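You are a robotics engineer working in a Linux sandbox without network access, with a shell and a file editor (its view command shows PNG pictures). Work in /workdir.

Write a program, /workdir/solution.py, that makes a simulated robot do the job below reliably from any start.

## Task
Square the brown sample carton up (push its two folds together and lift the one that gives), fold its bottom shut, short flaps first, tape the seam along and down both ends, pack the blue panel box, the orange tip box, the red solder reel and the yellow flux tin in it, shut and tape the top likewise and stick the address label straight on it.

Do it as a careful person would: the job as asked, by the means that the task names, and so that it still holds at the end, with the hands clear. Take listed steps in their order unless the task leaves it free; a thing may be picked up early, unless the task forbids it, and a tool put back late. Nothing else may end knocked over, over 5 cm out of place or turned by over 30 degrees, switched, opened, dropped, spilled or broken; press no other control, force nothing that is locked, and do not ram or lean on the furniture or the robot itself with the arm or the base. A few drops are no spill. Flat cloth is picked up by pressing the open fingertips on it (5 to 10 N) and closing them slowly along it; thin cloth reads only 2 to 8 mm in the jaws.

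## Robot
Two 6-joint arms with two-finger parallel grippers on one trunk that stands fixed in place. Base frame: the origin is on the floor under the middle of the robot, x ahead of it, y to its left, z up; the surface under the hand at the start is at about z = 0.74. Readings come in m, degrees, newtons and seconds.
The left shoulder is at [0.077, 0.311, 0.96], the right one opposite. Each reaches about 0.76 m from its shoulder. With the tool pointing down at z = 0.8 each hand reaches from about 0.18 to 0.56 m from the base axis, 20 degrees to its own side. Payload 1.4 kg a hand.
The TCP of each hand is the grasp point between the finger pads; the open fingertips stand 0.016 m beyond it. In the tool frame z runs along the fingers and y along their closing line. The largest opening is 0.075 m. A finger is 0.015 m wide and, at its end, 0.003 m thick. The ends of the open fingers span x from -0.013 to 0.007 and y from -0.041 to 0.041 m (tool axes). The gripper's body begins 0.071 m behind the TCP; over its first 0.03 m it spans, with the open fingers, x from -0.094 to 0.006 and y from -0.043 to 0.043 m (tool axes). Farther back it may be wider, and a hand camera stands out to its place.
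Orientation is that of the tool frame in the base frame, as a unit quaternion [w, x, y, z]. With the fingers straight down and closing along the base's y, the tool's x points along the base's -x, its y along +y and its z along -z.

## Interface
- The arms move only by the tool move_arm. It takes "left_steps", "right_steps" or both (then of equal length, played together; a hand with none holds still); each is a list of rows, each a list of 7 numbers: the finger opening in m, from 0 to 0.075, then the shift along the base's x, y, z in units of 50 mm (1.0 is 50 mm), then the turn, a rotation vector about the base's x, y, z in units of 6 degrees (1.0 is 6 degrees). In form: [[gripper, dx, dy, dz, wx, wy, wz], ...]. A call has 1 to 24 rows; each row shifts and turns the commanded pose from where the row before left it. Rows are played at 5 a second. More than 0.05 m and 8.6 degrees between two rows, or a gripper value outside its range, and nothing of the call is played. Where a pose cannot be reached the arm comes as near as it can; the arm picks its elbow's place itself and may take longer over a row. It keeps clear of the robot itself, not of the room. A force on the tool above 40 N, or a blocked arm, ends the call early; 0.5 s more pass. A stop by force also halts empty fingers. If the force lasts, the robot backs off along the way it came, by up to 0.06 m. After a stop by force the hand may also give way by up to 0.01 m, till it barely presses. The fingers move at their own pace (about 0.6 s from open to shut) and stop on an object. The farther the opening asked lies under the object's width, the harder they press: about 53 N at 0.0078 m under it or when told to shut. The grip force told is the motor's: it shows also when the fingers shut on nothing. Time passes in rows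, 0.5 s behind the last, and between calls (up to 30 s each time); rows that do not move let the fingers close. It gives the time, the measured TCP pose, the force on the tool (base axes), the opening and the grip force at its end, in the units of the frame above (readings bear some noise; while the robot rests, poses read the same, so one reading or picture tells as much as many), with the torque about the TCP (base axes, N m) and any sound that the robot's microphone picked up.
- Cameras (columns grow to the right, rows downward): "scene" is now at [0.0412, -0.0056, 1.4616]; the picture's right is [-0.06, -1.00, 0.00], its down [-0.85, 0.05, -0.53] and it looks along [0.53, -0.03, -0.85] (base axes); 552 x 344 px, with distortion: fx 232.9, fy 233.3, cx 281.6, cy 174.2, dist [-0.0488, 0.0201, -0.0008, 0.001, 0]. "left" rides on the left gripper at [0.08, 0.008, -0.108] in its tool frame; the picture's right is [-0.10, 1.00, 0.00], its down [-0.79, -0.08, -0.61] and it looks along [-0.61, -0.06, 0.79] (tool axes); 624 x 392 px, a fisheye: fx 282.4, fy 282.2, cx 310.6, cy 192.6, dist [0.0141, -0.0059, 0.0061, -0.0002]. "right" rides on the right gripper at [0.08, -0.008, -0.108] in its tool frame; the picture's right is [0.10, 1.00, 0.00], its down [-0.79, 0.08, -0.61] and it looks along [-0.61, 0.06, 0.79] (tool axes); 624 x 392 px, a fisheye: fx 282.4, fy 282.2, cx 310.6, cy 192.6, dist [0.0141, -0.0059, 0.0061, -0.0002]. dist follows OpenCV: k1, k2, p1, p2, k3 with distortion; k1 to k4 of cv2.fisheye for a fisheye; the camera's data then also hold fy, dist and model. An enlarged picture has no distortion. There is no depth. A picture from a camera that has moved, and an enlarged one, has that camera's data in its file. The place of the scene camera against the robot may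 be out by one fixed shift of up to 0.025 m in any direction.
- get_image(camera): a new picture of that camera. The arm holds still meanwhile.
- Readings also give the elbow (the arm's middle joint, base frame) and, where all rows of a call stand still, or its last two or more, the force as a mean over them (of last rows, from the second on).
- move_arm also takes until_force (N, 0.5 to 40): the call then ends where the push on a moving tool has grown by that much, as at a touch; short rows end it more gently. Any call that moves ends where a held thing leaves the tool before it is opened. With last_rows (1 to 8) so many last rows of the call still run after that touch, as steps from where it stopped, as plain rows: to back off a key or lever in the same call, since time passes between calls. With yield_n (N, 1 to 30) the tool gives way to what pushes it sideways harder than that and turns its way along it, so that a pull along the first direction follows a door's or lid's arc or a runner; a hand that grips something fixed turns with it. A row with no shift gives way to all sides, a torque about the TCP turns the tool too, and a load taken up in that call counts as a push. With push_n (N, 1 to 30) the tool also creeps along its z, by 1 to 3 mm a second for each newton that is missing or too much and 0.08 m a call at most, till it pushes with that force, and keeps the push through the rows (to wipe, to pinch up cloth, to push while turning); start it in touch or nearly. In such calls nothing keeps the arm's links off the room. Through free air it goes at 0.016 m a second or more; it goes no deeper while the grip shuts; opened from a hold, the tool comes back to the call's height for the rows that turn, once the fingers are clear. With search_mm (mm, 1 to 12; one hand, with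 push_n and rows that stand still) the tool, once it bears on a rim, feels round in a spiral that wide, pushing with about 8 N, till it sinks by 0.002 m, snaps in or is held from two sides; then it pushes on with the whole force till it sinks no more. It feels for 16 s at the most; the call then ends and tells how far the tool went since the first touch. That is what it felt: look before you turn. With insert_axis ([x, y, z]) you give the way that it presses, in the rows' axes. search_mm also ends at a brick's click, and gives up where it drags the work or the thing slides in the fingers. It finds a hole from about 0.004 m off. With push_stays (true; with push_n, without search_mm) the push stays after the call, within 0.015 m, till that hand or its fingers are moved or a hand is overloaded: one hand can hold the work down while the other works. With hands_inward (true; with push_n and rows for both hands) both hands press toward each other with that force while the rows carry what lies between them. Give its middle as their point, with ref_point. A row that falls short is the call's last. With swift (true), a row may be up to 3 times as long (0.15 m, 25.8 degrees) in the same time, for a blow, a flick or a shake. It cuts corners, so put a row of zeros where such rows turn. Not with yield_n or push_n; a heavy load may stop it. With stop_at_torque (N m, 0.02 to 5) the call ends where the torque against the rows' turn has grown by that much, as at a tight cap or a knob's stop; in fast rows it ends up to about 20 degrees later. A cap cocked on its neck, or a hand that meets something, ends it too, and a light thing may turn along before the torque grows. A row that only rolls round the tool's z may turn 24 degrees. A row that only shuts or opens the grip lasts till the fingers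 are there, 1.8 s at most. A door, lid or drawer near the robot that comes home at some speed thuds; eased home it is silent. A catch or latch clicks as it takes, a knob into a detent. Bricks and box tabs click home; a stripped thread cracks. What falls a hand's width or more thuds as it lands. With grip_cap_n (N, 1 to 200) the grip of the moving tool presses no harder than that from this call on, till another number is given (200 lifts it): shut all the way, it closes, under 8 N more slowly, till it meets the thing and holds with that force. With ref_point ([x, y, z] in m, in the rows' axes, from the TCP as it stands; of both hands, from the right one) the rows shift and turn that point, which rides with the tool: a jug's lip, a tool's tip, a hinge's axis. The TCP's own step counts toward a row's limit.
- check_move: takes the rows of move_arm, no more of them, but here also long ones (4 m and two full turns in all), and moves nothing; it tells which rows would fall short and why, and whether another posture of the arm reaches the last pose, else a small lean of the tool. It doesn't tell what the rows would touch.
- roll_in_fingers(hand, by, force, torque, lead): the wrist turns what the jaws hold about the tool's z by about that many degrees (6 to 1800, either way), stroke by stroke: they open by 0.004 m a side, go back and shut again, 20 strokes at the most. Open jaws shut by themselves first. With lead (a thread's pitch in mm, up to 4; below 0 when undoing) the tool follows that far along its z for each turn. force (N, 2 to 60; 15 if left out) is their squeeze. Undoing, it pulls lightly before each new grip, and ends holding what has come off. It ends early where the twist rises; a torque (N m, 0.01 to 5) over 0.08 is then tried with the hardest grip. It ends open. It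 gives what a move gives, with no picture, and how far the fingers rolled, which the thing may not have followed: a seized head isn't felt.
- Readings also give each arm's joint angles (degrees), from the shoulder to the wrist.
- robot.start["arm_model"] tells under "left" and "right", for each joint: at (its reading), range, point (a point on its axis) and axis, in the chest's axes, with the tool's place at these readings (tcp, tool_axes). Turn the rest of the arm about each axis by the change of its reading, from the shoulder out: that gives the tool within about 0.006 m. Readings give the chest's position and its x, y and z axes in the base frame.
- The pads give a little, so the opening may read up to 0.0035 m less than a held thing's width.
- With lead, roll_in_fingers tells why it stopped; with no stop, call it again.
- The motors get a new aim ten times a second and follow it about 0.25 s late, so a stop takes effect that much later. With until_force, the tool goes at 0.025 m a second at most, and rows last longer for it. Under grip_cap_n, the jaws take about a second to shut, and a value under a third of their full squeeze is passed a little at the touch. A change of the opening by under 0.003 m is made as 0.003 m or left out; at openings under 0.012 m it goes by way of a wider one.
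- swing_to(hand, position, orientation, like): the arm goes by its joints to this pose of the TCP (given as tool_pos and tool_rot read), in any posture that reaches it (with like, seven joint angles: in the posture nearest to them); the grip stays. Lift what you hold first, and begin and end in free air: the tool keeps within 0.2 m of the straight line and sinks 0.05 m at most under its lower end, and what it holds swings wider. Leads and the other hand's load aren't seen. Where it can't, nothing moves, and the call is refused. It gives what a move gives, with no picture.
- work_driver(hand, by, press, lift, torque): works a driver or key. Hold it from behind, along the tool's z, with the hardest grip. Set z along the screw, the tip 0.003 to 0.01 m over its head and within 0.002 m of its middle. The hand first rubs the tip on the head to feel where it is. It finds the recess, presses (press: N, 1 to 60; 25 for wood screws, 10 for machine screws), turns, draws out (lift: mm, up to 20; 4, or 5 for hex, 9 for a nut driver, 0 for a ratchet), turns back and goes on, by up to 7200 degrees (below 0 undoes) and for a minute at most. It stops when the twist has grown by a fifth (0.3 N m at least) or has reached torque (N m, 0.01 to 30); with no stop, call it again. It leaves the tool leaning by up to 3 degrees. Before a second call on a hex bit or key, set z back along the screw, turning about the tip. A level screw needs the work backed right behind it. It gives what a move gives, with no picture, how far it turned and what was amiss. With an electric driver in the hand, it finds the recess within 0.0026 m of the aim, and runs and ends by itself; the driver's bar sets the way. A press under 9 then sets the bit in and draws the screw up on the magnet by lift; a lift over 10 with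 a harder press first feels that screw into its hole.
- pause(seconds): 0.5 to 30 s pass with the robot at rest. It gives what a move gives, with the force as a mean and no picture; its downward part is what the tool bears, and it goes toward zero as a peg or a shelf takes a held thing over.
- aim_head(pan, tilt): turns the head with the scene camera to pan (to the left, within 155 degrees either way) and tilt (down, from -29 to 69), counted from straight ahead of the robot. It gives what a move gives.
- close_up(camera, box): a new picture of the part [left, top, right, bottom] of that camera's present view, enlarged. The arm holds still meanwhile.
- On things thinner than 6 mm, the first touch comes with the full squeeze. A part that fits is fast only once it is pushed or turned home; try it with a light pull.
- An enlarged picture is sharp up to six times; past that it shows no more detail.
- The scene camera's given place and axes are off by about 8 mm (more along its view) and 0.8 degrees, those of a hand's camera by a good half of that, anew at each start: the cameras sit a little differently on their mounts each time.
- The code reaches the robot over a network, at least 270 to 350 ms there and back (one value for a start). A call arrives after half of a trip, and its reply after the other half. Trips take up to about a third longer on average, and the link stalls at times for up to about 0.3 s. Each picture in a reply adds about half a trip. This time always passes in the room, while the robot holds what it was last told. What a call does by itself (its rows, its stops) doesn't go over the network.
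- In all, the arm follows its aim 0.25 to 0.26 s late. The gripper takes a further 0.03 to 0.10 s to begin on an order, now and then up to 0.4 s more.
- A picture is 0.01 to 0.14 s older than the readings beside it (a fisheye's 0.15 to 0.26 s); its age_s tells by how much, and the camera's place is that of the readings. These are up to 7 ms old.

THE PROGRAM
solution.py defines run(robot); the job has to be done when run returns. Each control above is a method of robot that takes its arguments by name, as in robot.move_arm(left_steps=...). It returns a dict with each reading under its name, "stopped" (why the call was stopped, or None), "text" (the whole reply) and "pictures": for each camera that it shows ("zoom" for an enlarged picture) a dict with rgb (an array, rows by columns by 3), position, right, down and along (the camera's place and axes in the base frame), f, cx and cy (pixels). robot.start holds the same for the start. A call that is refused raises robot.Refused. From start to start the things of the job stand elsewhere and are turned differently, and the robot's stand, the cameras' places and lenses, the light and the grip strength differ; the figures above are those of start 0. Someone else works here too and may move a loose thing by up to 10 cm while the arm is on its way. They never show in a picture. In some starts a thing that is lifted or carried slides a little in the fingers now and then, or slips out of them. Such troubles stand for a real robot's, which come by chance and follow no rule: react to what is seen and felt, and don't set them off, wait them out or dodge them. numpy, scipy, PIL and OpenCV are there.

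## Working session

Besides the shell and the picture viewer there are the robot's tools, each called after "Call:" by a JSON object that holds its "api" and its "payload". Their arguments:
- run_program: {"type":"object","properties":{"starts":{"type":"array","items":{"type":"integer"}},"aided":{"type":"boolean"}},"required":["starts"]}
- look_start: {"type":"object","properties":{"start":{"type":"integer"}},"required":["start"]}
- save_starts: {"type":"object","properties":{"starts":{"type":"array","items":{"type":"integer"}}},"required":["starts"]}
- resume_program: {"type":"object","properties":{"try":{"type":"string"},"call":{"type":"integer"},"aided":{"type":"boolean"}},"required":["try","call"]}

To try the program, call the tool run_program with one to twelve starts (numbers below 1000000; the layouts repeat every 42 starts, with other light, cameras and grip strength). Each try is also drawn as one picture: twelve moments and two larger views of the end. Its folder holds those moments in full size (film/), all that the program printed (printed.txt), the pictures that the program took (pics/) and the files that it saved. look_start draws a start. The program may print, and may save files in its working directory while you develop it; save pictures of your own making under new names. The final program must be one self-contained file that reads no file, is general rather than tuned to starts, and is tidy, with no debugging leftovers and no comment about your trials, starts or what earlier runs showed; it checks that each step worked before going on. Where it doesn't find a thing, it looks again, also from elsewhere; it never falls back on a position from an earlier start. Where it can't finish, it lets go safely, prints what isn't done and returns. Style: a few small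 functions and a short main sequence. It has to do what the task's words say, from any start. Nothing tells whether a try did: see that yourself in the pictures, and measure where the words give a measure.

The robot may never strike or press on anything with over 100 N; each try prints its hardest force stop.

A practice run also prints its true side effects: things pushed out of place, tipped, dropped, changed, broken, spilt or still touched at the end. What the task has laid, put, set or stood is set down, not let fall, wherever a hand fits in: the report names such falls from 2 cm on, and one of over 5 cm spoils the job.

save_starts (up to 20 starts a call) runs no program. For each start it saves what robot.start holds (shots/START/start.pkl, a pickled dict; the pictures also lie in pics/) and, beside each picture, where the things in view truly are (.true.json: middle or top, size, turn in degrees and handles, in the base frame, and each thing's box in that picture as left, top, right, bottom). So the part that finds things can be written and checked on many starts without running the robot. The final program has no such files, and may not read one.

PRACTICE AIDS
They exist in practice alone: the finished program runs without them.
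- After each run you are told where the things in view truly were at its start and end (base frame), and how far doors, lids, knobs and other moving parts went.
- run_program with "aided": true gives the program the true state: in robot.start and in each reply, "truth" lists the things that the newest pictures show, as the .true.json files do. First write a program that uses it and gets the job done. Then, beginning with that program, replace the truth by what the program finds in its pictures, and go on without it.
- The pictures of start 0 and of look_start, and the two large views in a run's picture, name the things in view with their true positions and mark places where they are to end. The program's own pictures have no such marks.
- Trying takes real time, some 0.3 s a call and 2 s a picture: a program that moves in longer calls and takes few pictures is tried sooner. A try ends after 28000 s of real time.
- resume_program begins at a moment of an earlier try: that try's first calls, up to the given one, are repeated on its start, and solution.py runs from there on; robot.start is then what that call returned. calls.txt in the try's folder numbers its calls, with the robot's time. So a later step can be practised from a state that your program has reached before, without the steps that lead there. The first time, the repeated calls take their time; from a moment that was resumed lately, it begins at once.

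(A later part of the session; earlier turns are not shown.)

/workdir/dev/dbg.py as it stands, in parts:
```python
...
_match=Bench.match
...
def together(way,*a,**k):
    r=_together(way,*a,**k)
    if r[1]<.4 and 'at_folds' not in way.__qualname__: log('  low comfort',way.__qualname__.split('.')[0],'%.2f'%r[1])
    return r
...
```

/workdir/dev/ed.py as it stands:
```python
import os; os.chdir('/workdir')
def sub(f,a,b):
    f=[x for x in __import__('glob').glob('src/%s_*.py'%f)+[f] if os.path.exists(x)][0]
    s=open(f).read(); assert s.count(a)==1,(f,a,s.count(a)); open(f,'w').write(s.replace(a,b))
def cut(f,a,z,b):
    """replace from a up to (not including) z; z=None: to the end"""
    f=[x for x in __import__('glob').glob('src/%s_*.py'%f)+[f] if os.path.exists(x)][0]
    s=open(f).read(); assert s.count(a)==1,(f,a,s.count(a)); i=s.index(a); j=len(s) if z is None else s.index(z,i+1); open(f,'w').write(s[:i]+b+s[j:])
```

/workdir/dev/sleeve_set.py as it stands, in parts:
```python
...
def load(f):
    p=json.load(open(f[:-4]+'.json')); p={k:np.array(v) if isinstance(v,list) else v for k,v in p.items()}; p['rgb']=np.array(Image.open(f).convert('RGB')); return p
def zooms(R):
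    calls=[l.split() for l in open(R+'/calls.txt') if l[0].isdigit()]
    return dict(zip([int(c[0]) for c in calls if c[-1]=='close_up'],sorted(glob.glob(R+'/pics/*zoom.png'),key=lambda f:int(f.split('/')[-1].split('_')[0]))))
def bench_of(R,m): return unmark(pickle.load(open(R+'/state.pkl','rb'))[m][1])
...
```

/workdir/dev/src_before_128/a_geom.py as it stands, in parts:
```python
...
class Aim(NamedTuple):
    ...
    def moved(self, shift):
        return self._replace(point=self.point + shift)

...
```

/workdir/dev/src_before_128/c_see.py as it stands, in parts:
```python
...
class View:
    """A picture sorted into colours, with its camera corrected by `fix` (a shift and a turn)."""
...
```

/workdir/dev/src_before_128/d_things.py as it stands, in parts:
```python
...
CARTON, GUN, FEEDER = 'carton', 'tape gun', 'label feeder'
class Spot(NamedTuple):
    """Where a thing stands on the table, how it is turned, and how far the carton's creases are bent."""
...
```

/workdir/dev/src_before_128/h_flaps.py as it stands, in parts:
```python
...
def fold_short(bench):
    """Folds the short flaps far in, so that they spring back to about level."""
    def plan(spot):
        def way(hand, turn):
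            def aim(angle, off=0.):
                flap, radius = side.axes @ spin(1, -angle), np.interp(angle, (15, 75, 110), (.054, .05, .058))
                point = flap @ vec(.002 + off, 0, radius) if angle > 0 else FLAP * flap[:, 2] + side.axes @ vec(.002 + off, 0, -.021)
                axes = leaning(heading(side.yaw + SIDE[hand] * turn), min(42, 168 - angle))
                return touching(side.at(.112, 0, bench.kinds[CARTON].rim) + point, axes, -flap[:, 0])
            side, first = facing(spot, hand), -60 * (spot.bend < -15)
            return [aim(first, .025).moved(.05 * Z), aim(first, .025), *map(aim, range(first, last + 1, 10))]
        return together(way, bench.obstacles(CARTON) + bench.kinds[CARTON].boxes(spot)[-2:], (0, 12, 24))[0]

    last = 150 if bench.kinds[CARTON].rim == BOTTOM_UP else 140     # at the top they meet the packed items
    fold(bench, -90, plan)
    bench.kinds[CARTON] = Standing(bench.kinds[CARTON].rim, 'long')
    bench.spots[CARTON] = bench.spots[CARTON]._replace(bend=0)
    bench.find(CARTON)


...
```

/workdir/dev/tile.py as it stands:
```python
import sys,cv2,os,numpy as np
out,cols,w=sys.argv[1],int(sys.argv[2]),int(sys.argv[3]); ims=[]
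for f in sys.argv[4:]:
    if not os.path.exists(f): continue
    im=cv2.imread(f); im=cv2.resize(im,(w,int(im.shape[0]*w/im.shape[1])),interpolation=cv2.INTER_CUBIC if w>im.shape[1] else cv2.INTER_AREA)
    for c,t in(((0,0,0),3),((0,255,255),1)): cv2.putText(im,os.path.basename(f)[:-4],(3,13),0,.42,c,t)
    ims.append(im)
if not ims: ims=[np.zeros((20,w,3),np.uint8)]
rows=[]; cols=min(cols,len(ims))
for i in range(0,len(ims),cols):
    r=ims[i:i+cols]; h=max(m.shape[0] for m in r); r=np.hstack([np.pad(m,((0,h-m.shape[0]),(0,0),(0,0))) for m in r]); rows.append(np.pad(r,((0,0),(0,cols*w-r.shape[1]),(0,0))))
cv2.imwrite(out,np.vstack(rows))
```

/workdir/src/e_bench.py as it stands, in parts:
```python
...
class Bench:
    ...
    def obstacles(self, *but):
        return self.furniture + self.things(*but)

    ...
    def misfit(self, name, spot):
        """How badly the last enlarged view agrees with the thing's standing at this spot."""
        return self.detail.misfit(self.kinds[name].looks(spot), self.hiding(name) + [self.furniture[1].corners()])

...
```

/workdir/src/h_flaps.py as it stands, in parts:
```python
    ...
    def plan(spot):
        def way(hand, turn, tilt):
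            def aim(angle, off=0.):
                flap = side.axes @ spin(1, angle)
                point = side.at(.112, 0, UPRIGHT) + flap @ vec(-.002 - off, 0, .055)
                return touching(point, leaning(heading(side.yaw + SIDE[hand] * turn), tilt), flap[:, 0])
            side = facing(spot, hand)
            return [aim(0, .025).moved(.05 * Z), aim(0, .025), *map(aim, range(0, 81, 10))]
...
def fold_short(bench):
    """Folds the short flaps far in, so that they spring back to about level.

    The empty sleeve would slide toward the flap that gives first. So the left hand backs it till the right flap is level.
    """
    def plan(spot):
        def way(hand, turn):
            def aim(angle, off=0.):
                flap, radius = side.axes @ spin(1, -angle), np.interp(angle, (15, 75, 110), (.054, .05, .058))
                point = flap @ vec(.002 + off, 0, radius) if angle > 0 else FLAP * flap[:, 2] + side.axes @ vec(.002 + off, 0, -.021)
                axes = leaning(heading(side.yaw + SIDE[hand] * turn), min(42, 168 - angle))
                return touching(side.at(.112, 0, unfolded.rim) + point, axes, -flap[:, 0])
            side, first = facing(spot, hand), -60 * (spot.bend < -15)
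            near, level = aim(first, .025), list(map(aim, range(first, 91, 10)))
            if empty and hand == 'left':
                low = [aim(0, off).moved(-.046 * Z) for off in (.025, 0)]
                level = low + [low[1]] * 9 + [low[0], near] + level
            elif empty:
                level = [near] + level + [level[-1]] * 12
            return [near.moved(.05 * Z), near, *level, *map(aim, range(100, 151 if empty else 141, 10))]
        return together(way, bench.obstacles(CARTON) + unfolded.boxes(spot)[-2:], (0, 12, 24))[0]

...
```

```bash
cd /workdir; cat src/i_gun.py src/j_tape.py
```

```text
# ---------------------------------------------------------------- handling the tape gun

ROLLER, HUB, BALANCE, GUN_WEIGHT = vec(.141, -.05, .029), vec(.037, .0075, .058), vec(.015, 0, .026), 4 * Z
GUN_BALLS = np.vstack([beads((-.14, -.017, .029), (-.02, -.017, .029), .018, 6),
                       beads((.09, -.03, .029), ROLLER, .026, 2),
                       np.c_[vec(.037, .0075, .029) + .028 * spin(2, np.arange(0, 360, 60))[..., 0], np.full(6, .031)]])
TO_MOVE = [Hold(vec(x, -.017, .029), frame(vec(sin(slant), 0, -cos(slant)), -X))
           for x, slant in ((-.06, 18), (-.068, 8), (-.076, 0), (-.088, -10))]
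TO_TAPE = Hold(vec(-.05, -.017, .025), frame(vec(sin(10), 0, -cos(10)), X))     # the wrist half a turn round


def over_gun(hold, spot, height, grip=0.):
    return hold.aim(spot.at(*BALANCE) + height * Z, spot.axes, BALANCE, grip)


def holds_gun(bench):
    return .016 < bench.arms.width('right') < .03


def gun_seen(bench, spot, hold):
    """The spot, shifted to where the right hand's camera sees the handle and, if it rides over it, the hub's edge."""
    view = bench.from_hand('right')
    (x, y, _), (on_hub, aside, _) = (((np.vstack([spot.at(), *view.blobs('red', TABLE + z)]) - spot.at()) @ spot.axes).T
                                     for z in (.04, .055))
    handle = y[(abs(x + .06) < .025) & (abs(y + .017) < .045)] + .017
    shift = np.median(handle) if len(handle) > 100 else 0
    hub = on_hub[(abs(on_hub) < .07) & (abs(aside - shift - .014) < .008)] - .003
    return spot.shifted(np.percentile(hub, 1) if hold is TO_TAPE and len(hub) > 100 else 0, shift)


def find_fallen_gun(bench):
    """Looks for the gun in every way that it can lie."""
    def sightings():
        for patch in bench.wide().blobs('red', TABLE + .04, bench.hiding(GUN))[:3]:
            view = bench.close(np.median(patch, 0), .25)
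            guesses = [Spot(*np.median(patch, 0)[:2], yaw).shifted(ahead) for yaw in range(0, 360, 15) for ahead in (-.037, .09)]
            guesses = [guess for guess in guesses if guess.x > bench.near and guess.y > bench.right]
            for roll in (0, 90, -90, 180):
                kind = bench.kinds[GUN] = Gun(roll)
                if spot := guesses and bench.match(GUN, view, guesses):
                    yield view.cover, kind, spot

    for _ in range(2):
        bench.park()
        if best := max(sightings(), default=None):
            _, bench.kinds[GUN], bench.spots[GUN] = best
            return
    raise Trouble('the tape gun is lost')


def take_gun(bench, hold):
    """Lifts the gun by its handle."""
    def over(spot, *heights):
        return [{'right': over_gun(hold, spot, height, .066)} for height in heights]

    arms = bench.arms
    for _ in range(4):
        arms.follow(*bench.approach(GUN, lambda spot: over(spot, .09, .05)), within=.003, limit=8)
        seen = gun_seen(bench, bench.spots[GUN], hold)
        arms.follow(*over(seen, .045, 0), within=.004, limit=8, tries=2)
        arms.grip('right', 0)
        arms.wait(.5)
        if holds_gun(bench):
            del bench.spots[GUN]
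            arms.load['right'] = hold.load(GUN_BALLS)
            arms.glide(*({'right': over_gun(hold, seen, up).pressing(NONE, GUN_WEIGHT)} for up in (.01, .09)), step=.01)
            return
        arms.let_go('right', .06)
    raise Trouble('the tape gun cannot be gripped')


def put_gun(bench, hold, spot):
    """Lays the gun down, or looks for it if it has slipped out on the way."""
    arms = bench.arms
    above, near = ({'right': over_gun(hold, spot, up).pressing(NONE, GUN_WEIGHT)} for up in (.1, .025))
    if holds_gun(bench):
        bench.go(above)
    if held := holds_gun(bench) and arms.follow(near):
        arms.glide({'right': over_gun(hold, spot, -.002)}, step=.005)
    arms.let_go('right', .06, .08)
    del arms.load['right']
    if held:
        bench.spots[GUN] = spot
        with suppress(Trouble):
            return bench.find(GUN)
    find_fallen_gun(bench)


def gun_rest(bench):
    """A free spot off to the right, where the gun lies so that the hand can take it either way round."""
    def room(spot):
        balls = placed(GUN_BALLS, spot.at(), spot.axes)
        free = min(box.gap(balls).min() for box in bench.furniture[1:] + bench.things(GUN) + TRUNK)
        on_table = min(balls[4:, 0].min() - bench.near, balls[4:, 1].min() - bench.right) - .03
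        aside = (np.linalg.norm((balls[:, :2] - (.42, 0)) * (.7, 1), axis=1) - balls[:, 3]).min()
        return min(free / .035, 1) + min(on_table / .02, 0) + 4 * min(aside, .34)

    def ease(spot):
        aims = [over_gun(hold, spot, up, .06) for hold in (TO_MOVE[1], TO_TAPE) for up in (0, .1)]
        return comfort('right', aims, bench.obstacles(GUN)).min()

    spots = [Spot(x, y, angle_of(x - .06, y + .3) + turn) for x in np.arange(.22, .56, .02)
             for y in np.arange(-.6, -.15, .025) for turn in (70, 85, 100, -70, -85, -100)]
    return max(sorted(spots, key=room)[-600:], key=lambda spot: room(spot) + 2 * min(ease(spot), .6))


def easiest_hold(bench, *spots):
    """The hold that suits the gun best at all these spots, and its score."""
    holds = [*TO_MOVE, TO_TAPE]
    scores = [comfort('right', [over_gun(hold, spot, up, .06) for spot in spots for up in (0, .09)],
                      bench.obstacles(GUN)).min().clip(max=.7) for hold in holds]
    return holds[np.argmax(scores)], max(scores)


def topple_gun(bench):
    """A fingertip tips the gun from its edge onto its side."""
    def plan(spot):
        def way(hand, lean, turn):
            out, toward = outward(hand, spot.at()), -axes[:, 2]
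            aim = touching(origin + axes @ HUB + .04 * Z, leaning(spin(2, turn) @ -out, 0, out, lean), toward)
            return [aim.moved(on * toward + up * Z) for on, up in ((-.025, .06), (-.025, 0), (.055, 0), (.055, .06))]
        origin, axes = bench.kinds[GUN].pose(spot)
        return either(way, bench.obstacles(GUN), (15, 30, 42, 54), (0, 45, -45))[0]

    near, *stages = bench.approach(GUN, plan)
    bench.arms.follow(near)
    bench.arms.stroke(*stages)
    find_fallen_gun(bench)


def flip_gun(bench):
    """Lets the upturned gun swing down from a light grip on its handle's end, and lays it down the right way up."""
    def arc(spot, side, camera, angles, grip=0.):
        axes = spot.axes @ frame(vec(sin(18), 0, -cos(18)), camera * X)
        return [Aim(spot.at(.14 - .27 * cos(angle), .017 * side, .029 + .3 * sin(angle)), axes, grip, NONE) for angle in angles]

    arms, spot = bench.arms, bench.spots.pop(GUN)
    (camera,), _ = easiest('right', lambda _, camera: arc(spot, 1, camera, (0, 90)), bench.obstacles(), (-1, 1))
    above, *down = ({'right': aim} for aim in arc(spot, 1, camera, (20, 10, 0), .066))
    bench.go(above)
    arms.follow(*down, limit=8)
    arms.grip('right', 0, grip_cap_n=8)
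    arms.wait(1.5)
    arms.glide(*({'right': aim} for aim in arc(spot, 1, camera, range(0, 91, 15))))
    arms.load['right'] = beads((0, 0, .04), (0, 0, .22), .06, 4)
    above, *down = ({'right': aim} for aim in arc(bench.gun_rest, -1, -camera, range(90, -1, -10)))
    bench.go(above)
    arms.glide(*down, step=.008)
    arms.let_go('right', .06)
    arms.grip('right', .06, grip_cap_n=200)
    del arms.load['right']
    find_fallen_gun(bench)


def move_gun(bench, goal):
    """Brings the gun to the goal, on its proper side, from wherever it lies."""
    for enough in np.linspace(.4, 0, 10):
        spot, roll = bench.spots[GUN], bench.kinds[GUN].roll
        if roll == 0 and spot.apart(goal._replace(yaw=spot.yaw + wrap(goal.yaw - spot.yaw))) < .04:
            return
        if abs(roll) == 90:
            topple_gun(bench)
        elif easiest_hold(bench, spot)[1] < enough:
            by_trunk = spot.at(-.09)[0] < .33 and spot.y < -.2
            drag(bench, GUN, HUB * (1, cos(roll), 1), .045 * X if by_trunk else .08 * unit(vec(.4, -.33, TABLE) - spot.at()), 12)
        elif roll:
            flip_gun(bench)
        else:
            end = goal if easiest_hold(bench, spot, goal)[1] > 0 else bench.gun_rest
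            hold = easiest_hold(bench, spot, end)[0]
            take_gun(bench, hold)
            put_gun(bench, hold, end)
    raise Trouble('the tape gun does not come to its place')


# ---------------------------------------------------------------- taping

def on_top(bench, spot, x=0., y=0., z=0.):
    return spot.at(x, y, bench.kinds[CARTON].rim + .0035 + z)


def holding_shut(bench, spot):
    """The left fingers, astride the seam toward its left end, close both long flaps and hold them down."""
    def way(hand, tilt):
        def aim(angle):
            width = min(.075, 2 * (.0765 - .056 * sin(angle) + .003 * cos(angle)))
            return Aim(on_top(bench, spot, -.075, 0, .056 * cos(angle)), leaning(-spot.axes[:, 0], tilt), width, TIP + .006 * X)
        return [aim(45).moved(.06 * Z), aim(45).moved(.01 * Z),
                *(aim(angle).pressing(NONE, -5 * Z) for angle in (55, 65, 75, 85)), aim(90).pressing(-12 * Z)]
    return either(way, bench.obstacles(CARTON), (42, 34, 26), hands=['left'])[0]


def rolling(bench, spot, x, z, push=NONE):
    """The gun upright, its roller at this place over the seam."""
    axes = spot.axes @ np.column_stack([-Z, X, -Y])
    return TO_TAPE.aim(on_top(bench, spot, x, 0, z), axes, ROLLER).pressing(spot.axes @ push, GUN_WEIGHT)


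def roller_error(bench):
    """The level shift from where the scene camera sees the held gun's roller to where the arm reads it."""
    arms = bench.arms
    roller, axes = arms.point('right', arms.aim['right'].at), arms.pose('right')[1] @ TO_TAPE.axes.T
    view, parts = bench.close(roller + .04 * Z, .12), Gun().looks(Spot(0, 0, 0))

    def looks(values):
        turned = rot(roller - view.origin, values[2]) @ axes
        return [(colours, [roller - vec(*values[:2], 0) + (solid - TABLE * Z - ROLLER) @ turned.T for solid in solids])
                for colours, solids in parts]

    guesses = list(product(np.linspace(-.03, .03, 5), np.linspace(-.03, .03, 5), [0]))
    values = view.fit(looks, guesses, np.array([(.002, 0, 0), (0, .002, 0), (0, 0, 1), (0, .002, 1), (0, .002, -1)]))
    if norm(values[:2]) > .045:
        raise Trouble('the tape gun has shifted in the hand')
    return vec(*values[:2], 0)


def roll_tape(bench, spot):
    """Rolls tape up the right end wall and along the seam to past its middle."""
    arms, error = bench.arms, np.zeros(3)

    def roll(x, z, push=NONE):
        if not holds_gun(bench):
            raise Trouble('the tape gun slipped out')
        aim = rolling(bench, spot, x, z, push).moved(error)
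        if push.any():
            felt = arms.feel('right', aim)
            error[:] += felt
            if felt[2] < -.014:
                raise Trouble('the roller slid off the carton')
        elif not arms.follow({'right': aim}, within=.003, limit=9, tries=4):
            raise Trouble('the tape gun was stopped')

    roll(.175, -.015)
    error += roller_error(bench)
    for press in (6, 8, 9):
        roll(.15, -.055)
        arms.sounds = ''
        for part in (.3, .6):
            roll(.126, -.055, -part * press * X)
        for z in (-.055, -.055, -.045, -.035, -.025, -.015, -.008):
            roll(.126, z, -press * X)
        roll(.126, -.008, -X)
        if 'rip' in arms.sounds:
            break
    else:
        raise Trouble('the tape does not stick')
    roll(.128, .022)
    roll(.095, .022)
    for press in (2, 4):
        roll(.095, .0125, -press * Z)
    for x in np.linspace(.095, .012, 6):
        roll(x, .0125, -6 * Z)
    with suppress(Trouble):                             # the left hand may be in the way
        for x in (-.005, -.022):
            roll(x, .0125, -6 * Z)


def lay_strip(bench):
    """One strip of tape while the left hand holds the flaps shut; whether the gun rolled all the way."""
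    arms, rolled = bench.arms, False
    bring(bench, -40)
    bench.park('left')
    take_gun(bench, TO_TAPE)
    try:
        bench.approach(CARTON, lambda spot: [{'right': rolling(bench, spot, .18, .03)}])
        if not holds_gun(bench):
            raise Trouble('the tape gun slipped out')
        arms.follow(*bench.approach(CARTON, lambda spot: holding_shut(bench, spot)), limit=12, tries=2)
        bench.spots[CARTON] = bench.spots[CARTON]._replace(bend=90)
        if bench.find(CARTON).bend < 75:
            arms.grip('left', .075)
            raise Trouble('the long flaps do not close')
        roll_tape(bench, bench.spots[CARTON])
        rolled = True
    except Trouble as trouble:
        print('Taping once more, as %s.' % trouble)
    here = arms.aim['right']._replace(point=arms.point('right', arms.aim['right'].at), push=NONE)
    arms.lead['right'] = np.zeros(6)
    arms.glide(*({'right': here.moved(up * Z + .007 * bench.spots[CARTON].axes[:, 0])} for up in (.04, .135)))   # parts the tape
    arms.withdraw('left')
    put_gun(bench, TO_TAPE, bench.gun_rest)
    move_gun(bench, bench.gun_rest)
    bench.park()
    bench.find(CARTON)
    return rolled


def taped(bench):
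    """Whether the seam differs in hue from the card beside it, all along its +x half."""
    spot = bench.spots[CARTON]
    view = bench.close_on(CARTON, spot)
    for x in np.linspace(0, .1, 6):
        card, *tape = (view.hue_at([on_top(bench, spot, x, y) for y in places]) for places in ((-.05, .05), [-.011], [.011]))
        if min(norm(hue - card) for hue in tape) < .1:
            return False
    return True


def tape_seam(bench):
    """Two strips, each from an end wall to past the middle."""
    for turn in (0, -180):
        bench.spots[CARTON] = bench.spots[CARTON].shifted(turn=turn)
        for _ in range(4):
            if lay_strip(bench) and taped(bench):
                break
            if bench.spots[CARTON].bend < 75:
                fold_long(bench)
        else:
            raise Trouble('the seam is not taped')
```

```bash
cd /workdir; cat src/k_pack.py src/l_label.py; cat dev/sleeve_set.py dev/s2; nproc
```

```text
# ---------------------------------------------------------------- packing

GRASP = TIP - vec(.003, 0, .012)                        # where the middle of a held item is
# How far past the carton's middle each item goes, and the tool's tilt there. The tall box keeps clear of the flaps' arcs.
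SLOTS = {'blue panel box': (.014, 6), 'red solder reel': (.068, 24), 'yellow flux tin': (.068, 24),
         'orange tip box': (.04, 15)}


def packing_list(bench):
    """Each item with its hand and its row in the carton: 1 is the far one, -1 the near one."""
    from_left = sorted(SLOTS, key=lambda name: -bench.spots[name].y)
    return [(name, hand, row) for hand, names in zip(SIDE, (from_left[:2], from_left[2:]))
            for name, row in zip(sorted(names, key=list(SLOTS).index), (1, -1))]


def grasping(hand, name, spot, obstacles):
    """The easiest stages from above the item to around it, and their score."""
    def way(hand, turn, more, lean):
        x = heading(spot.yaw + turn) if kind.period else spin(2, turn) @ -out
        aim = Aim(spot.at(z=.02 + lean / 4000), leaning(x, SLOTS[name][1] + more, out, lean), min(.075, kind.size[1] + .03), GRASP)
        return [aim.moved(.06 * (Z - aim.axes[:, 2])), aim.moved(.022 * (Z - aim.axes[:, 2])), aim]

    kind, out = ITEMS[name], outward(hand, spot.at())
    return either(way, obstacles, (0, 180) if kind.period else (0, 25, -25, 50, -50, 80, -80),
                  (0, 10, -10, 20, -20), (0, 8, 400 * kind.size[2]), hands=[hand])


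def bring_within_reach(bench, hand, name):
    """Drags the item till the hand can take it."""
    def ease(spot):
        return np.clip(grasping(hand, name, spot, bench.obstacles(name))[1], -.3, .8)

    def worth(shift):
        end = spot._replace(x=spot.x + shift[0], y=spot.y + shift[1])
        room = bench.room(spot.at(z=.01) + np.outer((.4, .7, 1), shift), name) - kind.size[0] / 2
        return ease(end) - shift @ outward(hand, spot.at()) - 2 * norm(shift) - 9 * (room < .005 or not bench.holds(end))

    kind = ITEMS[name]
    for _ in range(3):
        spot = bench.spots[name]
        if ease(spot) > .4:
            return
        shift = max((length * heading(way) for length in (.04, .07, .11) for way in range(0, 360, 30)), key=worth)
        drag(bench, name, vec(0, 0, kind.size[2]) - .005 * unit(shift) @ spot.axes, shift, 6)


def carried(aim, start, end):
    """The aim, moved along with a thing that goes from one spot to another."""
    turn = end.axes @ start.axes.T
    return aim._replace(point=end.at() + turn @ (aim.point - start.at()), axes=turn @ aim.axes)


def holds_item(bench, hand):
    return bench.arms.width(hand) > .015


def pick(bench, hand, name):
    """Lifts the item. Returns where it lay, and the hand's aims on the way down to it."""
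    arms = bench.arms
    for _ in range(5):
        bench.park()
        bench.find(name)
        bring_within_reach(bench, hand, name)
        spot = bench.spots[name]
        above, near, at = (stage[hand] for stage in grasping(hand, name, spot, bench.obstacles(name))[0])
        bench.go({hand: above})
        arms.follow({hand: near}, within=.003)
        seen = bench.match(name, bench.from_hand(hand), [spot])
        if seen and seen.apart(spot) < .045:
            across = unit(at.axes[:, 1] * vec(1, 1, 0))
            between = Spot(*(spot.at() + across * (across @ (seen.at() - spot.at())))[:2], seen.yaw)
            arms.follow(*({hand: carried(aim, spot, between)} for aim in (near, at)), within=.003, limit=6, tries=2)
            arms.grip(hand, 0, grip_cap_n=25)
            arms.wait(1)
            if holds_item(bench, hand):
                arms.load[hand] = np.r_[GRASP, ITEMS[name].size[0] / 2][None]
                arms.glide({hand: at.moved(.08 * Z).opened(0)})
                del bench.spots[name]
                return spot, [above, near, at]
        arms.let_go(hand, .075)
    raise Trouble('the %s cannot be gripped' % name)


def set_down(bench, hand, aims):
    """Lowers the held item through the aims till it rests, and comes back the same way. False if it was lost."""
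    arms = bench.arms
    *way, last = ({hand: aim.opened(0)} for aim in aims)
    bench.go(way[0])
    held = holds_item(bench, hand) and arms.follow(*way, tries=2, limit=7)
    if held:
        arms.glide({hand: last[hand].pressing(-3 * Z)}, step=.005)
    held = held and holds_item(bench, hand)
    width = min(.075, arms.width(hand) + .012)
    arms.let_go(hand, width, .03)
    arms.grip(hand, width, grip_cap_n=200)
    del arms.load[hand]
    arms.glide(*({hand: stage[hand].opened(width)} for stage in way[1::-1]))
    return held


def clear_behind(bench):
    """Moves aside the items that the carton would hide or shield at its work spot."""
    def ease(spot):
        sight = beads(spot.at(), bench.whole.origin, ITEMS[name].size[1] / 2, 40)
        seen = .5 + min(box.gap(sight).min() for box in carton) / .1
        return min(seen, grasping(hand, name, spot, bench.obstacles(name, CARTON) + carton)[1], .8)

    def worth(goal):
        reach = comfort(hand, [carried(aim, start, goal) for aim in aims], bench.obstacles()).min()
        return min(ease(goal), reach) + 3 * min(bench.room(goal.at(z=.01)[None]), .1) - .5 * norm(goal.at() - start.at())

    for name, hand, _ in packing_list(bench):
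        carton = Standing(UPRIGHT, 'short').boxes(work_spot(bench, -90)._replace(bend=-45))
        if abs(bench.spots[name].y) < .2 and ease(bench.spots[name]) < .4:
            start, aims = pick(bench, hand, name)
            goals = [Spot(x, y, start.yaw + angle_of(*outward(hand, vec(x, y, 0))[:2]) - angle_of(*outward(hand, start.at())[:2]))
                     for x in np.arange(.3, .7, .04) for y in SIDE[hand] * np.arange(.14, .52, .04)]
            goal = max(filter(bench.holds, goals), key=worth)
            set_down(bench, hand, [carried(aim, start, goal) for aim in aims])
            bench.spots[name] = goal
            bench.park()
            bench.find(name)


def placing(bench, hand, name, row, spot):
    """The stages from above the carton to its floor."""
    def way(hand, more_tilt, more_lean):
        def aim(height, early, across):
            axes = leaning(side.axes[:, 0], tilt + early * more_tilt, away, 9 * row * across + early * more_lean)
            return Aim(side.at(-past, 0, height) + .028 * row * across * away, axes, 0., GRASP)
        return [aim(.225, 1, 0), aim(.13, .6, 0), aim(.08, .15, .7), aim(.045, 0, 1), aim(.026, 0, 1)]

    side, (past, tilt) = facing(spot, hand), SLOTS[name]
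    away = -SIDE[hand] * side.axes[:, 1]
    return way(hand, *easiest(hand, way, bench.obstacles(CARTON), (0, 12, 24), (10, 18, 26))[0])


def lies_in_carton(bench, hand, name):
    """Whether the camera of the hand above the carton sees the item's colour in it."""
    view = bench.from_hand(hand)
    return view.share([bench.spots[CARTON].block(LENGTH, WIDTH, .04).corners()], ITEMS[name].colour.split()[0]) > .01


def pack(bench):
    splay(bench)
    for name, hand, row in packing_list(bench):
        for _ in range(3):
            spot, _ = pick(bench, hand, name)
            above, *aims = placing(bench, hand, name, row, bench.spots[CARTON])
            bench.go({hand: above})
            done = set_down(bench, hand, placing(bench, hand, name, row, bench.find(CARTON)))
            if lies_in_carton(bench, hand, name) or done:
                break
            bench.spots[name] = spot
        else:
            raise Trouble('the %s is not in the carton' % name)
    bench.park()
    bench.find(CARTON)


# ---------------------------------------------------------------- the address label

LABEL_BALLS = beads((.025, 0, 0), (.07, 0, 0), .03, 3)
RAILS = np.vstack([beads((-.01, y, -.085), (-.07, y, -.085), .02, 3) for y in (-.056, .056)])   # of the open fingers
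LABEL_END, LABEL_BEND = -.083, .035             # its free end on the feeder, and how far from there it bends


def label_hold(side, swing):
    """Fingers on both faces of the label's free end, swung to one side; the label runs along x from their tips."""
    axes = spin(2, swing) @ frame(X, side * Y)
    return Hold(-axes @ TIP, axes)


def pinching(hold, label, slope, x, z, grip=0.):
    """The lower fingertip at this place over the label's middle line, with the free end bent up by the slope."""
    return {'left': hold.aim(label.at(x, 0, z), label.axes @ spin(1, slope), -grip / 2 * Z, grip)}


def scooping(bench, feeder):
    """The left hand's stages that scoop the label's free end up and peel it off, their score, and the hold."""
    def way(hand, slope, side, swing):
        deep = .075 * cos(slope) - .003 - .007 * abs(sin(swing))
        start = -.014 + deep * cos(slope) / sin(slope)
        bend = LABEL_BEND - .018 * cos(slope)
        return [pinching(label_hold(side, swing), feeder.shifted(0, LABEL_END, 90), slope, x, Feeder.size[2] + z, grip)[hand]
                for x, z, grip in ((start - .01, .05, .075), (-.016, .006, .075), (start, -deep, .075),
                                   (start + .018, -.5 * deep, .055), (bend - .006, .002, .03), (bend - .003, .012, .012),
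                                   (bend, .018 * sin(slope), 0), (bend, .04, 0), (bend + .02, .12, 0))]

    obstacles = bench.obstacles(FEEDER) + [TRUNK[0]._replace(middle=TRUNK[0].middle + .1 * Y)]     # not round the trunk's end
    style, score = easiest('left', way, obstacles, (55, 62, 69), (-1, 1), (0, -14, 14, -28, 28), load=RAILS)
    return [{'left': aim} for aim in way('left', *style)], score, label_hold(*style[1:])


def veered(feeder, angle):
    """Where the feeder gets to as a push on the front of one side turns it by this angle."""
    return feeder.shifted(.1 * sin(angle), .1 * (1 - cos(angle)), angle)


def push_feeder(bench, goal):
    """Pushes on the front of one side, which turns the feeder as it goes, and takes that place toward the goal."""
    def plan(spot):
        def way(hand, lean, turn):
            inward = sense * spot.axes[:, 0]
            aim = touching(spot.at(*place), leaning(spin(2, turn) @ inward, 0, inward, lean), inward)
            shift = goal.at(*place) - aim.point
            return [aim.moved(.06 * Z - .02 * inward), aim.moved(-.014 * inward), aim.pressing(4 * inward),
                    aim.moved(shift / max(1, norm(shift) / .075))]
        return either(way, bench.obstacles(FEEDER), (20, 10, 0), (0, 20, -20, 45, -45), hands=['left'])[0]

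    arms, start = bench.arms, bench.spots[FEEDER]
    sense = np.sign((goal.at() - start.at()) @ start.axes[:, 0])
    place = vec(-.06 * sense, -.035, .04)
    near, touch, end = (stage['left'] for stage in bench.approach(FEEDER, plan))
    arms.follow({'left': near}, within=.003)
    arms.shove('left', touch, end.point - touch.point)
    arms.withdraw('left')
    bench.spots[FEEDER] = start.toward(goal, norm(end.point - touch.point) / norm(goal.at(*place) - touch.point))
    bench.park()
    bench.find(FEEDER)


def peel_label(bench):
    """Feels for the feeder's top with the upper finger, then pinches the label's free end and peels it off."""
    arms = bench.arms
    near, down, *rest = (stage['left'] for stage in bench.approach(FEEDER, lambda spot: scooping(bench, spot)[0]))
    arms.follow({'left': near}, {'left': down}, within=.002)
    error = arms.feel('left', down.moved(-.003 * Z).pressing(-4 * Z))
    arms.follow({'left': down.moved(error)}, within=.002, tries=4)
    for aim in rest:
        arms.glide({'left': aim.moved(error)}, step=.005)


def label_place(spot):
    return spot.shifted(0, -.037)


def label_edge(bench, spot, height):
    """The middle of the far edge of the label that reaches out from this spot, in the last enlarged view; or None."""
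    view = bench.detail
    x, y, _ = ((np.vstack([spot.at(), *view.blobs('white', TABLE + height)]) - spot.at()) @ spot.axes).T
    near = (abs(x - .045) < .06) & (abs(y) < .052)
    if near.sum() > 500:
        far = np.percentile(x[near], 99)
        edge = spot.shifted(far, np.mean(np.percentile(y[near & (x > far - .012)], (2, 98))))
        return edge.shifted(turn=view.edge_turn('white', edge.at(z=height), .027 * spot.axes[:, 1], spot.axes[:, 0]) or 0)


def label_in_hand(bench, hold):
    """Shows the label over its place to the scene camera. Returns the hold as it is seen to be, or None."""
    def plan(spot):
        return [pinching(hold, Spot(.38, spot.y + .24, -20), 45, 0, .24), pinching(hold, label_place(spot), 20, -.025, height)]

    height = bench.kinds[CARTON].rim + .09
    stage, = bench.approach(CARTON, plan)
    bench.go(stage)
    bench.arms.follow(stage, within=.002)
    shown = label_place(bench.spots[CARTON]).shifted(-.025)
    bench.close(shown.at(.03, 0, height), .1)
    if edge := label_edge(bench, shown, height - .022):         # it droops
        turn = spin(2, .6 * (shown.yaw - edge.yaw))             # part of the skew that is seen is only a tilt
        aside = (edge.at() - shown.at() - .065 * turn.T @ shown.axes[:, 0]) @ shown.axes[:, 1]
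        return Hold(turn @ (hold.tcp - aside * Y), turn @ hold.axes)


def veer_needed(bench):
    """How far the feeder has to be turned for the hand to get at the label; it may stand too near the trunk."""
    return max((0, 20, -20, 30, -30, 40, -40, 50, -50, 60, -60),
               key=lambda angle: min(scooping(bench, veered(bench.spots[FEEDER], angle))[1], .45) - abs(angle) / 200)


def take_label(bench):
    """Takes the label off its feeder, and returns the hold on it."""
    for _ in range(4):
        if angle := veer_needed(bench):
            push_feeder(bench, veered(bench.spots[FEEDER], np.clip(angle, -30, 30)))
    for _ in range(4):
        hold = scooping(bench, bench.spots[FEEDER])[2]
        with suppress(Trouble):
            peel_label(bench)
        bench.arms.load['left'] = hold.load(LABEL_BALLS)
        if hold := label_in_hand(bench, hold):
            bench.kinds[FEEDER] = Feeder(loaded=False)
            return hold
        del bench.arms.load['left']
        bench.find(FEEDER)
    raise Trouble('the label does not come off its feeder')


def laying(bench, hold):
    """The stages that lay the held label on a long flap. Its far end touches first, and flatly, so as not to slew."""
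    return [pinching(hold, label_place(bench.spots[CARTON]), slope, x, bench.kinds[CARTON].rim + z)
            for slope, x, z in ((20, -.012, .075), (20, -.012, .055), (20, -.012, .04), (22, -.013, .028), (45, -.016, .02))]


def pressing_label(bench, x):
    """The right fingertips come down on the label at this place along it."""
    label = label_place(bench.spots[CARTON])
    aim = Aim(label.at(x, 0, bench.kinds[CARTON].rim + .004), leaning(label.axes[:, 0], 30), .036, TIP + .006 * X)
    return [{'right': aim.moved(.014 * Z)}, {'right': aim.pressing(-6 * Z)}]


def label_skew(bench):
    """How far the label on the carton is turned against the seam."""
    spot = bench.find(CARTON)
    if edge := label_edge(bench, label_place(spot).shifted(-.03), bench.kinds[CARTON].rim + .001):
        return edge.yaw - spot.yaw
    raise Trouble('the label is not on the carton')


def stick_label(bench):
    """The right hand holds the label down while the left one lets go of it, and then presses it on all along."""
    arms = bench.arms
    home = bench.find(FEEDER)
    bench.furniture.append(veered(home, veer_needed(bench)).block(*Feeder.size))    # the carton is to keep off there
    bring(bench, -45, within=.035)
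    bench.furniture.pop()
    bench.park()
    hold = take_label(bench)
    arms.follow(*laying(bench, hold), within=.003, step=.006)
    del arms.load['left']
    ahead, stages = bench.spots[CARTON].axes[:, 0], pressing_label(bench, .036)
    bench.go({'right': stages[0]['right'].moved(.03 * Z + .02 * ahead)})
    arms.follow(*stages)
    arms.grip('left', .016)
    arms.glide({'left': arms.aim['left'].moved(.02 * Z - .05 * ahead)}, step=.005)
    arms.withdraw('left', back=.08)
    for x in (.015, -.005, -.025, -.04):
        arms.glide({'right': arms.aim['right'].pressing(NONE).moved(.014 * Z)})
        arms.follow(*pressing_label(bench, x), tries=2)
    arms.withdraw('right', back=.06)
    bench.park()
    for _ in range(4):
        if abs((home.at() - bench.spots[FEEDER].at()) @ bench.spots[FEEDER].axes[:, 0]) > .015:
            push_feeder(bench, home)
    if abs(label_skew(bench)) > 6:
        raise Trouble('the label is stuck on askew')
exec(open('/workdir/dev/lib.py').read())
import re,glob,json
from PIL import Image
def load(f):
    p=json.load(open(f[:-4]+'.json')); p={k:np.array(v) if isinstance(v,list) else v for k,v in p.items()}; p['rgb']=np.array(Image.open(f).convert('RGB')); return p
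def zooms(R):
    calls=[l.split() for l in open(R+'/calls.txt') if l[0].isdigit()]
    return dict(zip([int(c[0]) for c in calls if c[-1]=='close_up'],sorted(glob.glob(R+'/pics/*zoom.png'),key=lambda f:int(f.split('/')[-1].split('_')[0]))))
def bench_of(R,m): return unmark(pickle.load(open(R+'/state.pkl','rb'))[m][1])
def sleeves(pat):
  for R in sorted(sum((glob.glob('/workdir/runs/'+p) for p in pat),[])):
    L=open(R+'/log.txt').read()
    if '== survey' not in L or '== square' not in L: continue
    Zs=zooms(R); b=bench_of(R,'square')
    for l in L.split('== square')[1].split('== short')[0].split('\n'):
        m=re.match(r'#(\d+) t=\d+ find carton \((.*?)\) m\S+ err (\S+) tilt 90 (.*)',l)
        if not m or re.search(r'bf=-?(\d\d|[4-9])',m[4]) or ' lw=' not in ' '+m[4]: continue
        s=Spot(*map(float,m[2].split(','))); e=list(map(float,m[3].split(','))); lw=float(re.search(r'lw=(\d+)',m[4])[1])+.5
        yield R,b,Zs[int(m[1])],s,Spot(s.x-e[0]/1000,s.y-e[1]/1000,s.yaw-e[2],lw)
#!/bin/bash
# s2 <run prefix>: last mark, warnings, end of failed logs
cd /workdir; for d in $(ls -d runs/$1* | sort -V); do echo "--- ${d#runs/} $(grep '^==' $d/log.txt | tail -1 | awk '{print $2,$4,$5}') $(grep 'label skew [-0-9]' $d/log.txt | tail -1| sed -E 's/ +/ /g')"; grep -E '^  ! |PRINT|Trouble|Error|Refused|taped False|in carton.*False|moved' $d/log.txt | grep -v -E "heard: [a-z, ]*'\]$" | sed -E 's/ +/ /g; s/move_arm //; s/stopped in row [0-9]+ //; s/the force on the tool passed its limit at//' | cut -c1-115 | head -${2:-7}; done
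2
```

```bash
cd /workdir; cp -r src dev/src_before_130; python3 - <<'E'
exec(open('/workdir/dev/ed.py').read())
cut('h','''    """Folds the short flaps far in, so that they spring back to about level.
''','    def plan(spot):\n        def way(hand, turn):\n            def aim(angle, off=0.):\n                flap, radius','''    """Folds the short flaps far in, so that they spring back to about level."""
''')
cut('h','            near, level = aim(first','        return together(way, bench.obstacles(CARTON) + unfolded','''            return [aim(first, .025).moved(.05 * Z), aim(first, .025), *map(aim, range(first, 151 if empty else 141, 10))]
''')
E
sed -n 44,70p src/h_flaps.py; ls runs | grep -E '^12[5-9]' | tr '\n' ' '; cat runs/126_start2*/log.txt | cut -c1-170 | head -40
```

```text
def fold_short(bench):
    """Folds the short flaps far in, so that they spring back to about level."""
    def plan(spot):
        def way(hand, turn):
            def aim(angle, off=0.):
                flap, radius = side.axes @ spin(1, -angle), np.interp(angle, (15, 75, 110), (.054, .05, .058))
                point = flap @ vec(.002 + off, 0, radius) if angle > 0 else FLAP * flap[:, 2] + side.axes @ vec(.002 + off, 0, -.021)
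                axes = leaning(heading(side.yaw + SIDE[hand] * turn), min(42, 168 - angle))
                return touching(side.at(.112, 0, unfolded.rim) + point, axes, -flap[:, 0])
            side, first = facing(spot, hand), -60 * (spot.bend < -15)
            return [aim(first, .025).moved(.05 * Z), aim(first, .025), *map(aim, range(first, 151 if empty else 141, 10))]
        return together(way, bench.obstacles(CARTON) + unfolded.boxes(spot)[-2:], (0, 12, 24))[0]

    unfolded = bench.kinds[CARTON]
    empty = isinstance(unfolded, Sleeve)
    for _ in range(3):
        fold(bench, -90, plan)
        spot = bench.spots[CARTON]
        bench.kinds[CARTON], bench.spots[CARTON] = Standing(unfolded.rim, 'long'), spot._replace(bend=0)
        with suppress(Trouble):
            if bench.misfit(CARTON, bench.find(CARTON)) < .1:
                return
        bench.kinds[CARTON], bench.spots[CARTON] = unfolded, bench.spots[CARTON]._replace(bend=90 * empty)
        bench.find(CARTON)
    raise Trouble('the short flaps do not stay folded')
125_start1 125_start10 125_start11 125_start12 125_start13 125_start2 125_start3 125_start4 125_start5 125_start9 126_start2 127_start12 128_start10 128_start12 128_start13 128_start14 128_start15 128_start16 128_start17 128_start18 128_start19 128_start2 128_start6 128_start7 129_start2 #129 t=0 find carton (0.383,0.001,-90,93) m0.06 err 0,-2,0 tilt 90 bbf=0 btf=0 bw=89 fbf=0 lbf=0 lw=90 rbf=0 rtf=0 rw=90
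   shear 0.6
#132 t=270 find carton (0.383,0.001,-90,93) m0.08 err 0,-2,0 tilt 90 bbf=0 bw=89 fbf=0 lbf=0 ltf=0 lw=90 rbf=0 rtf=0 rw=90
#134 L [ 0 -1  3] [0 0 1] w0 R [ 0 -1  0] [ 1 -1  1] w0 [306   2] -90.0 90 bw=89 lw=90 rw=90
#136 L [ 0 -1  1] [0 1 0] w0 R [-1 -1  1] [ 1 -1  0] w0 [306   2] -90.0 90 bw=89 lw=90 rw=90
#138 L [-2  3 -2] [-2  1  0] w0 R [-1 -3 -1] [-1 -2  0] w0 [305   5] -90.0 90 bw=89 lbf=2 lw=90 rbf=3 rw=90
#140 L [ 0  6 -2] [-2  3 -1] w0 R [ 2 -6 -1] [-1 -4  0] w0 [305   5] -90.0 90 bw=89 lbf=8 lw=90 rbf=10 rw=90
#142 L [ 1  5 -3] [-1  3  0] w0 R [ 1 -4 -2] [ 0 -4  0] w0 [305   5] -90.0 90 bw=89 lbf=9 lw=90 rbf=11 rw=90
#144 L [ 1  4 -1] [-3  4 -1] w0 R [ 0 -3 -2] [-1 -4  1] w0 [305   5] -90.0 90 bw=89 lbf=10 lw=90 rbf=12 rw=90
#146 L [2 5 0] [-2  5  1] w0 R [ 2 -2  2] [ 1 -4  2] w0 [305   2] -90.0 90 bw=90 lbf=14 lw=89 rbf=24 rw=89
#148 L [1 1 1] [4 3 2] w0 R [-3 -2 -4] [-1 -4  1] w0 [301  -8] -91.0 90 bw=92 lbf=15 lw=87 rbf=45 rw=87
#150 L [2 1 2] [0 5 2] w0 R [-2 -2 -2] [ 0 -4  1] w0 [299 -14] -90.0 90 bw=93 lbf=17 lw=86 rbf=56 rw=86
#152 L [ -6 -17   1] [0 0 0] w0 R [-2 15  4] [-1  0 -1] w0 [295 -52] -89.0 90 bw=93 lbf=4 lw=86 rbf=26 rw=86
#154 L [-3 -8  1] [-1  0  0] w0 R [0 7 2] [0 0 0] w0 [295 -52] -89.0 90 bw=93 lbf=4 lw=86 rbf=26 rw=86
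#156 L [-1 -2 -1] [-4  1 -2] w0 R [ 0  2 -1] [ 1  0 -1] w0 [295 -52] -89.0 90 bw=93 lbf=4 lw=86 rbf=26 rw=86
#158 L [1 1 1] [3 0 1] w0 R [ 2 -2  4] [0 0 1] w0 [295 -52] -89.0 90 bw=93 lbf=4 lw=86 rbf=26 rw=86
#160 L [0 2 0] [-1  0  1] w0 R [-1  0  0] [-2 -1  0] w0 [295 -52] -89.0 90 bw=93 lbf=4 lw=86 rbf=26 rw=86
#162 L [ 0 -1  1] [0 0 0] w0 R [-1  0  0] [-4 -1  0] w0 [295 -52] -89.0 90 bw=93 lbf=4 lw=86 rbf=26 rw=86
#164 L [0 0 1] [0 0 1] w0 R [0 0 1] [ 2 -1  1] w0 [295 -52] -89.0 90 bw=93 lbf=4 lw=86 rbf=26 rw=86
#166 L [ 1 -1  2] [0 0 1] w0 R [ 0  1 -1] [1 0 2] w0 [295 -53] -89.0 90 bw=93 lbf=6 lw=86 rbf=26 rw=86
#168 L [ 1 -1  2] [0 0 2] w0 R [0 0 1] [2 1 1] w0 [295 -53] -89.0 90 bw=94 lbf=7 lw=85 rbf=26 rw=85
#170 L [ 1 -2  5] [2 1 2] w0 R [-1 -1 -1] [-2  0  0] w0 [295 -53] -89.0 90 bw=94 lbf=9 lw=85 rbf=26 rw=85
#172 L [ 9 -8 12] [-4  4  6] w0 R [ 1 -1 -1] [ 1  0 -1] w0 [297 -65] -89.0 90 btf=1 bw=89 lbf=20 lw=90 rbf=26 rw=90
#174 L [ -4   5 -12] [0 1 0] w0 R [ 0  0 -1] [0 0 1] w0 [296 -77] -90.0 90 bw=91 lbf=8 lw=88 rbf=28 rw=88
#176 L [ -6   7 -10] [2 0 0] w0 R [ 0 -1 -1] [-1 -1  0] w0 [296 -77] -90.0 90 bw=91 lbf=7 lw=88 rbf=28 rw=88
#178 L [-3  3 -4] [-2  1 -1] w0 R [0 0 0] [2 0 0] w0 [296 -78] -90.0 90 bw=91 lbf=7 lw=88 rbf=28 rw=88
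#180 L [1 0 5] [-4  3  0] w0 R [0 0 2] [0 0 0] w0 [296 -85] -89.0 90 bw=91 lbf=9 lw=88 rbf=28 rw=88
#182 L [0 0 2] [0 1 1] w0 R [0 0 2] [-1  1  0] w0 [296 -86] -89.0 90 bw=91 lbf=9 lw=88 rbf=29 rw=88
#185 L [-2  0 -2] [-4  2 -2] w0 R [-1 -1 -3] [-2  0 -1] w0 [296 -87] -89.0 90 bw=91 lbf=7 lw=88 rbf=27 rw=88
#186 t=336 find carton (0.377,-0.088,-87,90) m0.20 err 4,0,1 tilt 90 bbf=-1 btf=1 bw=91 fbf=0 lbf=7 ltf=0 lw=88 rbf=27 rw=88
== short  call 186  t=336
real 67 sim 336 calls 186
```

```bash
cd /workdir; cat dev/lib.py; cat > /tmp/t.py <<'E'
exec(open('/workdir/dev/sleeve_set.py').read())
import builtins
P=builtins.print
R=glob.glob('/workdir/runs/126_start2*')[0]; b=bench_of(glob.glob('/workdir/runs/125_start2*')[0],'stand'); Zs=zooms(R)
P(sorted(Zs)[:30], b.spots[CARTON])
s=Spot(.383,.001,-90,93)
for n,f in sorted(Zs.items())[:14]:
    b.detail=v=View(load(f),b.tables['scene'],b.fix); t=time.time()
    r=_match(b,CARTON,v,[s]); P(n,r and np.round(r,4),r and round(b.misfit(CARTON,r),3),round(time.time()-t,1))
E
python3 /tmp/t.py
```

```text
import glob,pickle,sys,time
for f in sorted(glob.glob('/workdir/src/*.py'))+['/workdir/dev/dbg.py']: exec(compile(open(f).read(),f,'exec'))
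PAL=np.array([(200,140,80),(255,0,0),(128,128,128),(90,150,200),(20,80,150),(0,140,255),(0,0,255),(0,255,255),(0,0,0),(255,255,255)],np.uint8)
def pics(pat): return [(d,pickle.load(open(d+'/pics.pkl','rb'))) for d in sorted(glob.glob('/workdir/runs/'+pat))]
def overlay(v,looks,K=1,im=None,col=(0,255,0)):
    im=cv2.resize(v.picture['rgb'][...,::-1],None,fx=K,fy=K) if im is None else im
    for c,S in looks:
        for s in S: cv2.polylines(im,[cv2.convexHull(np.clip((v.project(s)+.5)*K,-1e4,1e4).astype(np.int32))],True,col)
    return im
def tile(ims,cols,w,h=None):
    h=h or w*5//8; ims=[cv2.resize(i,(w,h),interpolation=cv2.INTER_AREA) for i in ims]; ims+=[ims[0]*0]*(-len(ims)%cols)
    cv2.imwrite('/workdir/view/a.png',np.vstack([np.hstack(ims[i:i+cols]) for i in range(0,len(ims),cols)]))
[10, 13, 16, 19, 22, 26, 27, 28, 32, 33, 34, 35, 36, 37, 39, 53, 56, 57, 58, 61, 64, 67, 70, 73, 111, 112, 117, 127, 128, 129] Spot(x=np.float64(0.383095945730555), y=np.float64(0.000999999999999955), yaw=np.float64(-89.66666666666667), bend=np.float64(92.0))
10 [  0.383    0.001  -89.8333  92.5   ] 0.064 0.1
13 [  0.383   0.001 -90.     93.   ] 0.064 0.1
16 [  0.383    0.0015 -90.1667  93.    ] 0.077 0.1
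19 [  0.383    0.001  -90.1667  93.    ] 0.074 0.1
22 [  0.383    0.0023 -90.      93.5   ] 0.067 0.1
26 [  0.383    0.008  -91.3333  96.    ] 0.067 0.1
27 [  0.383    0.0123 -91.3333  96.    ] 0.102 0.1
28 [  0.383    0.0102 -91.3333  96.5   ] 0.111 0.1
32 [  0.3825   0.004  -90.3333  93.    ] 0.113 0.1
33 [  0.383    0.0032 -90.6667  91.    ] 0.106 0.1
34 [  0.378    0.004  -92.3333 104.    ] 0.11 0.1
35 [  0.376    0.004  -90.6667 105.5   ] 0.113 0.1
36 [  0.372  -0.033 -88.    105.   ] 0.133 0.2
37 [  0.372  -0.033 -88.    105.   ] 0.145 0.2
```

```bash
cd /workdir; ls runs/126_start2*/pics/*zoom.png | head -16 | xargs -n1 basename | tr '\n' ' '; python3 dev/tile.py view/t.png 3 520 $(ls runs/126_start2*/pics/*zoom.png | sed -n '5,13p')
```

```text
158_zoom.png 159_zoom.png 163_zoom.png 165_zoom.png 167_zoom.png 169_zoom.png 171_zoom.png 173_zoom.png 176_zoom.png 178_zoom.png 180_zoom.png 182_zoom.png 184_zoom.png 186_zoom.png 188_zoom.png 190_zoom.png 
```

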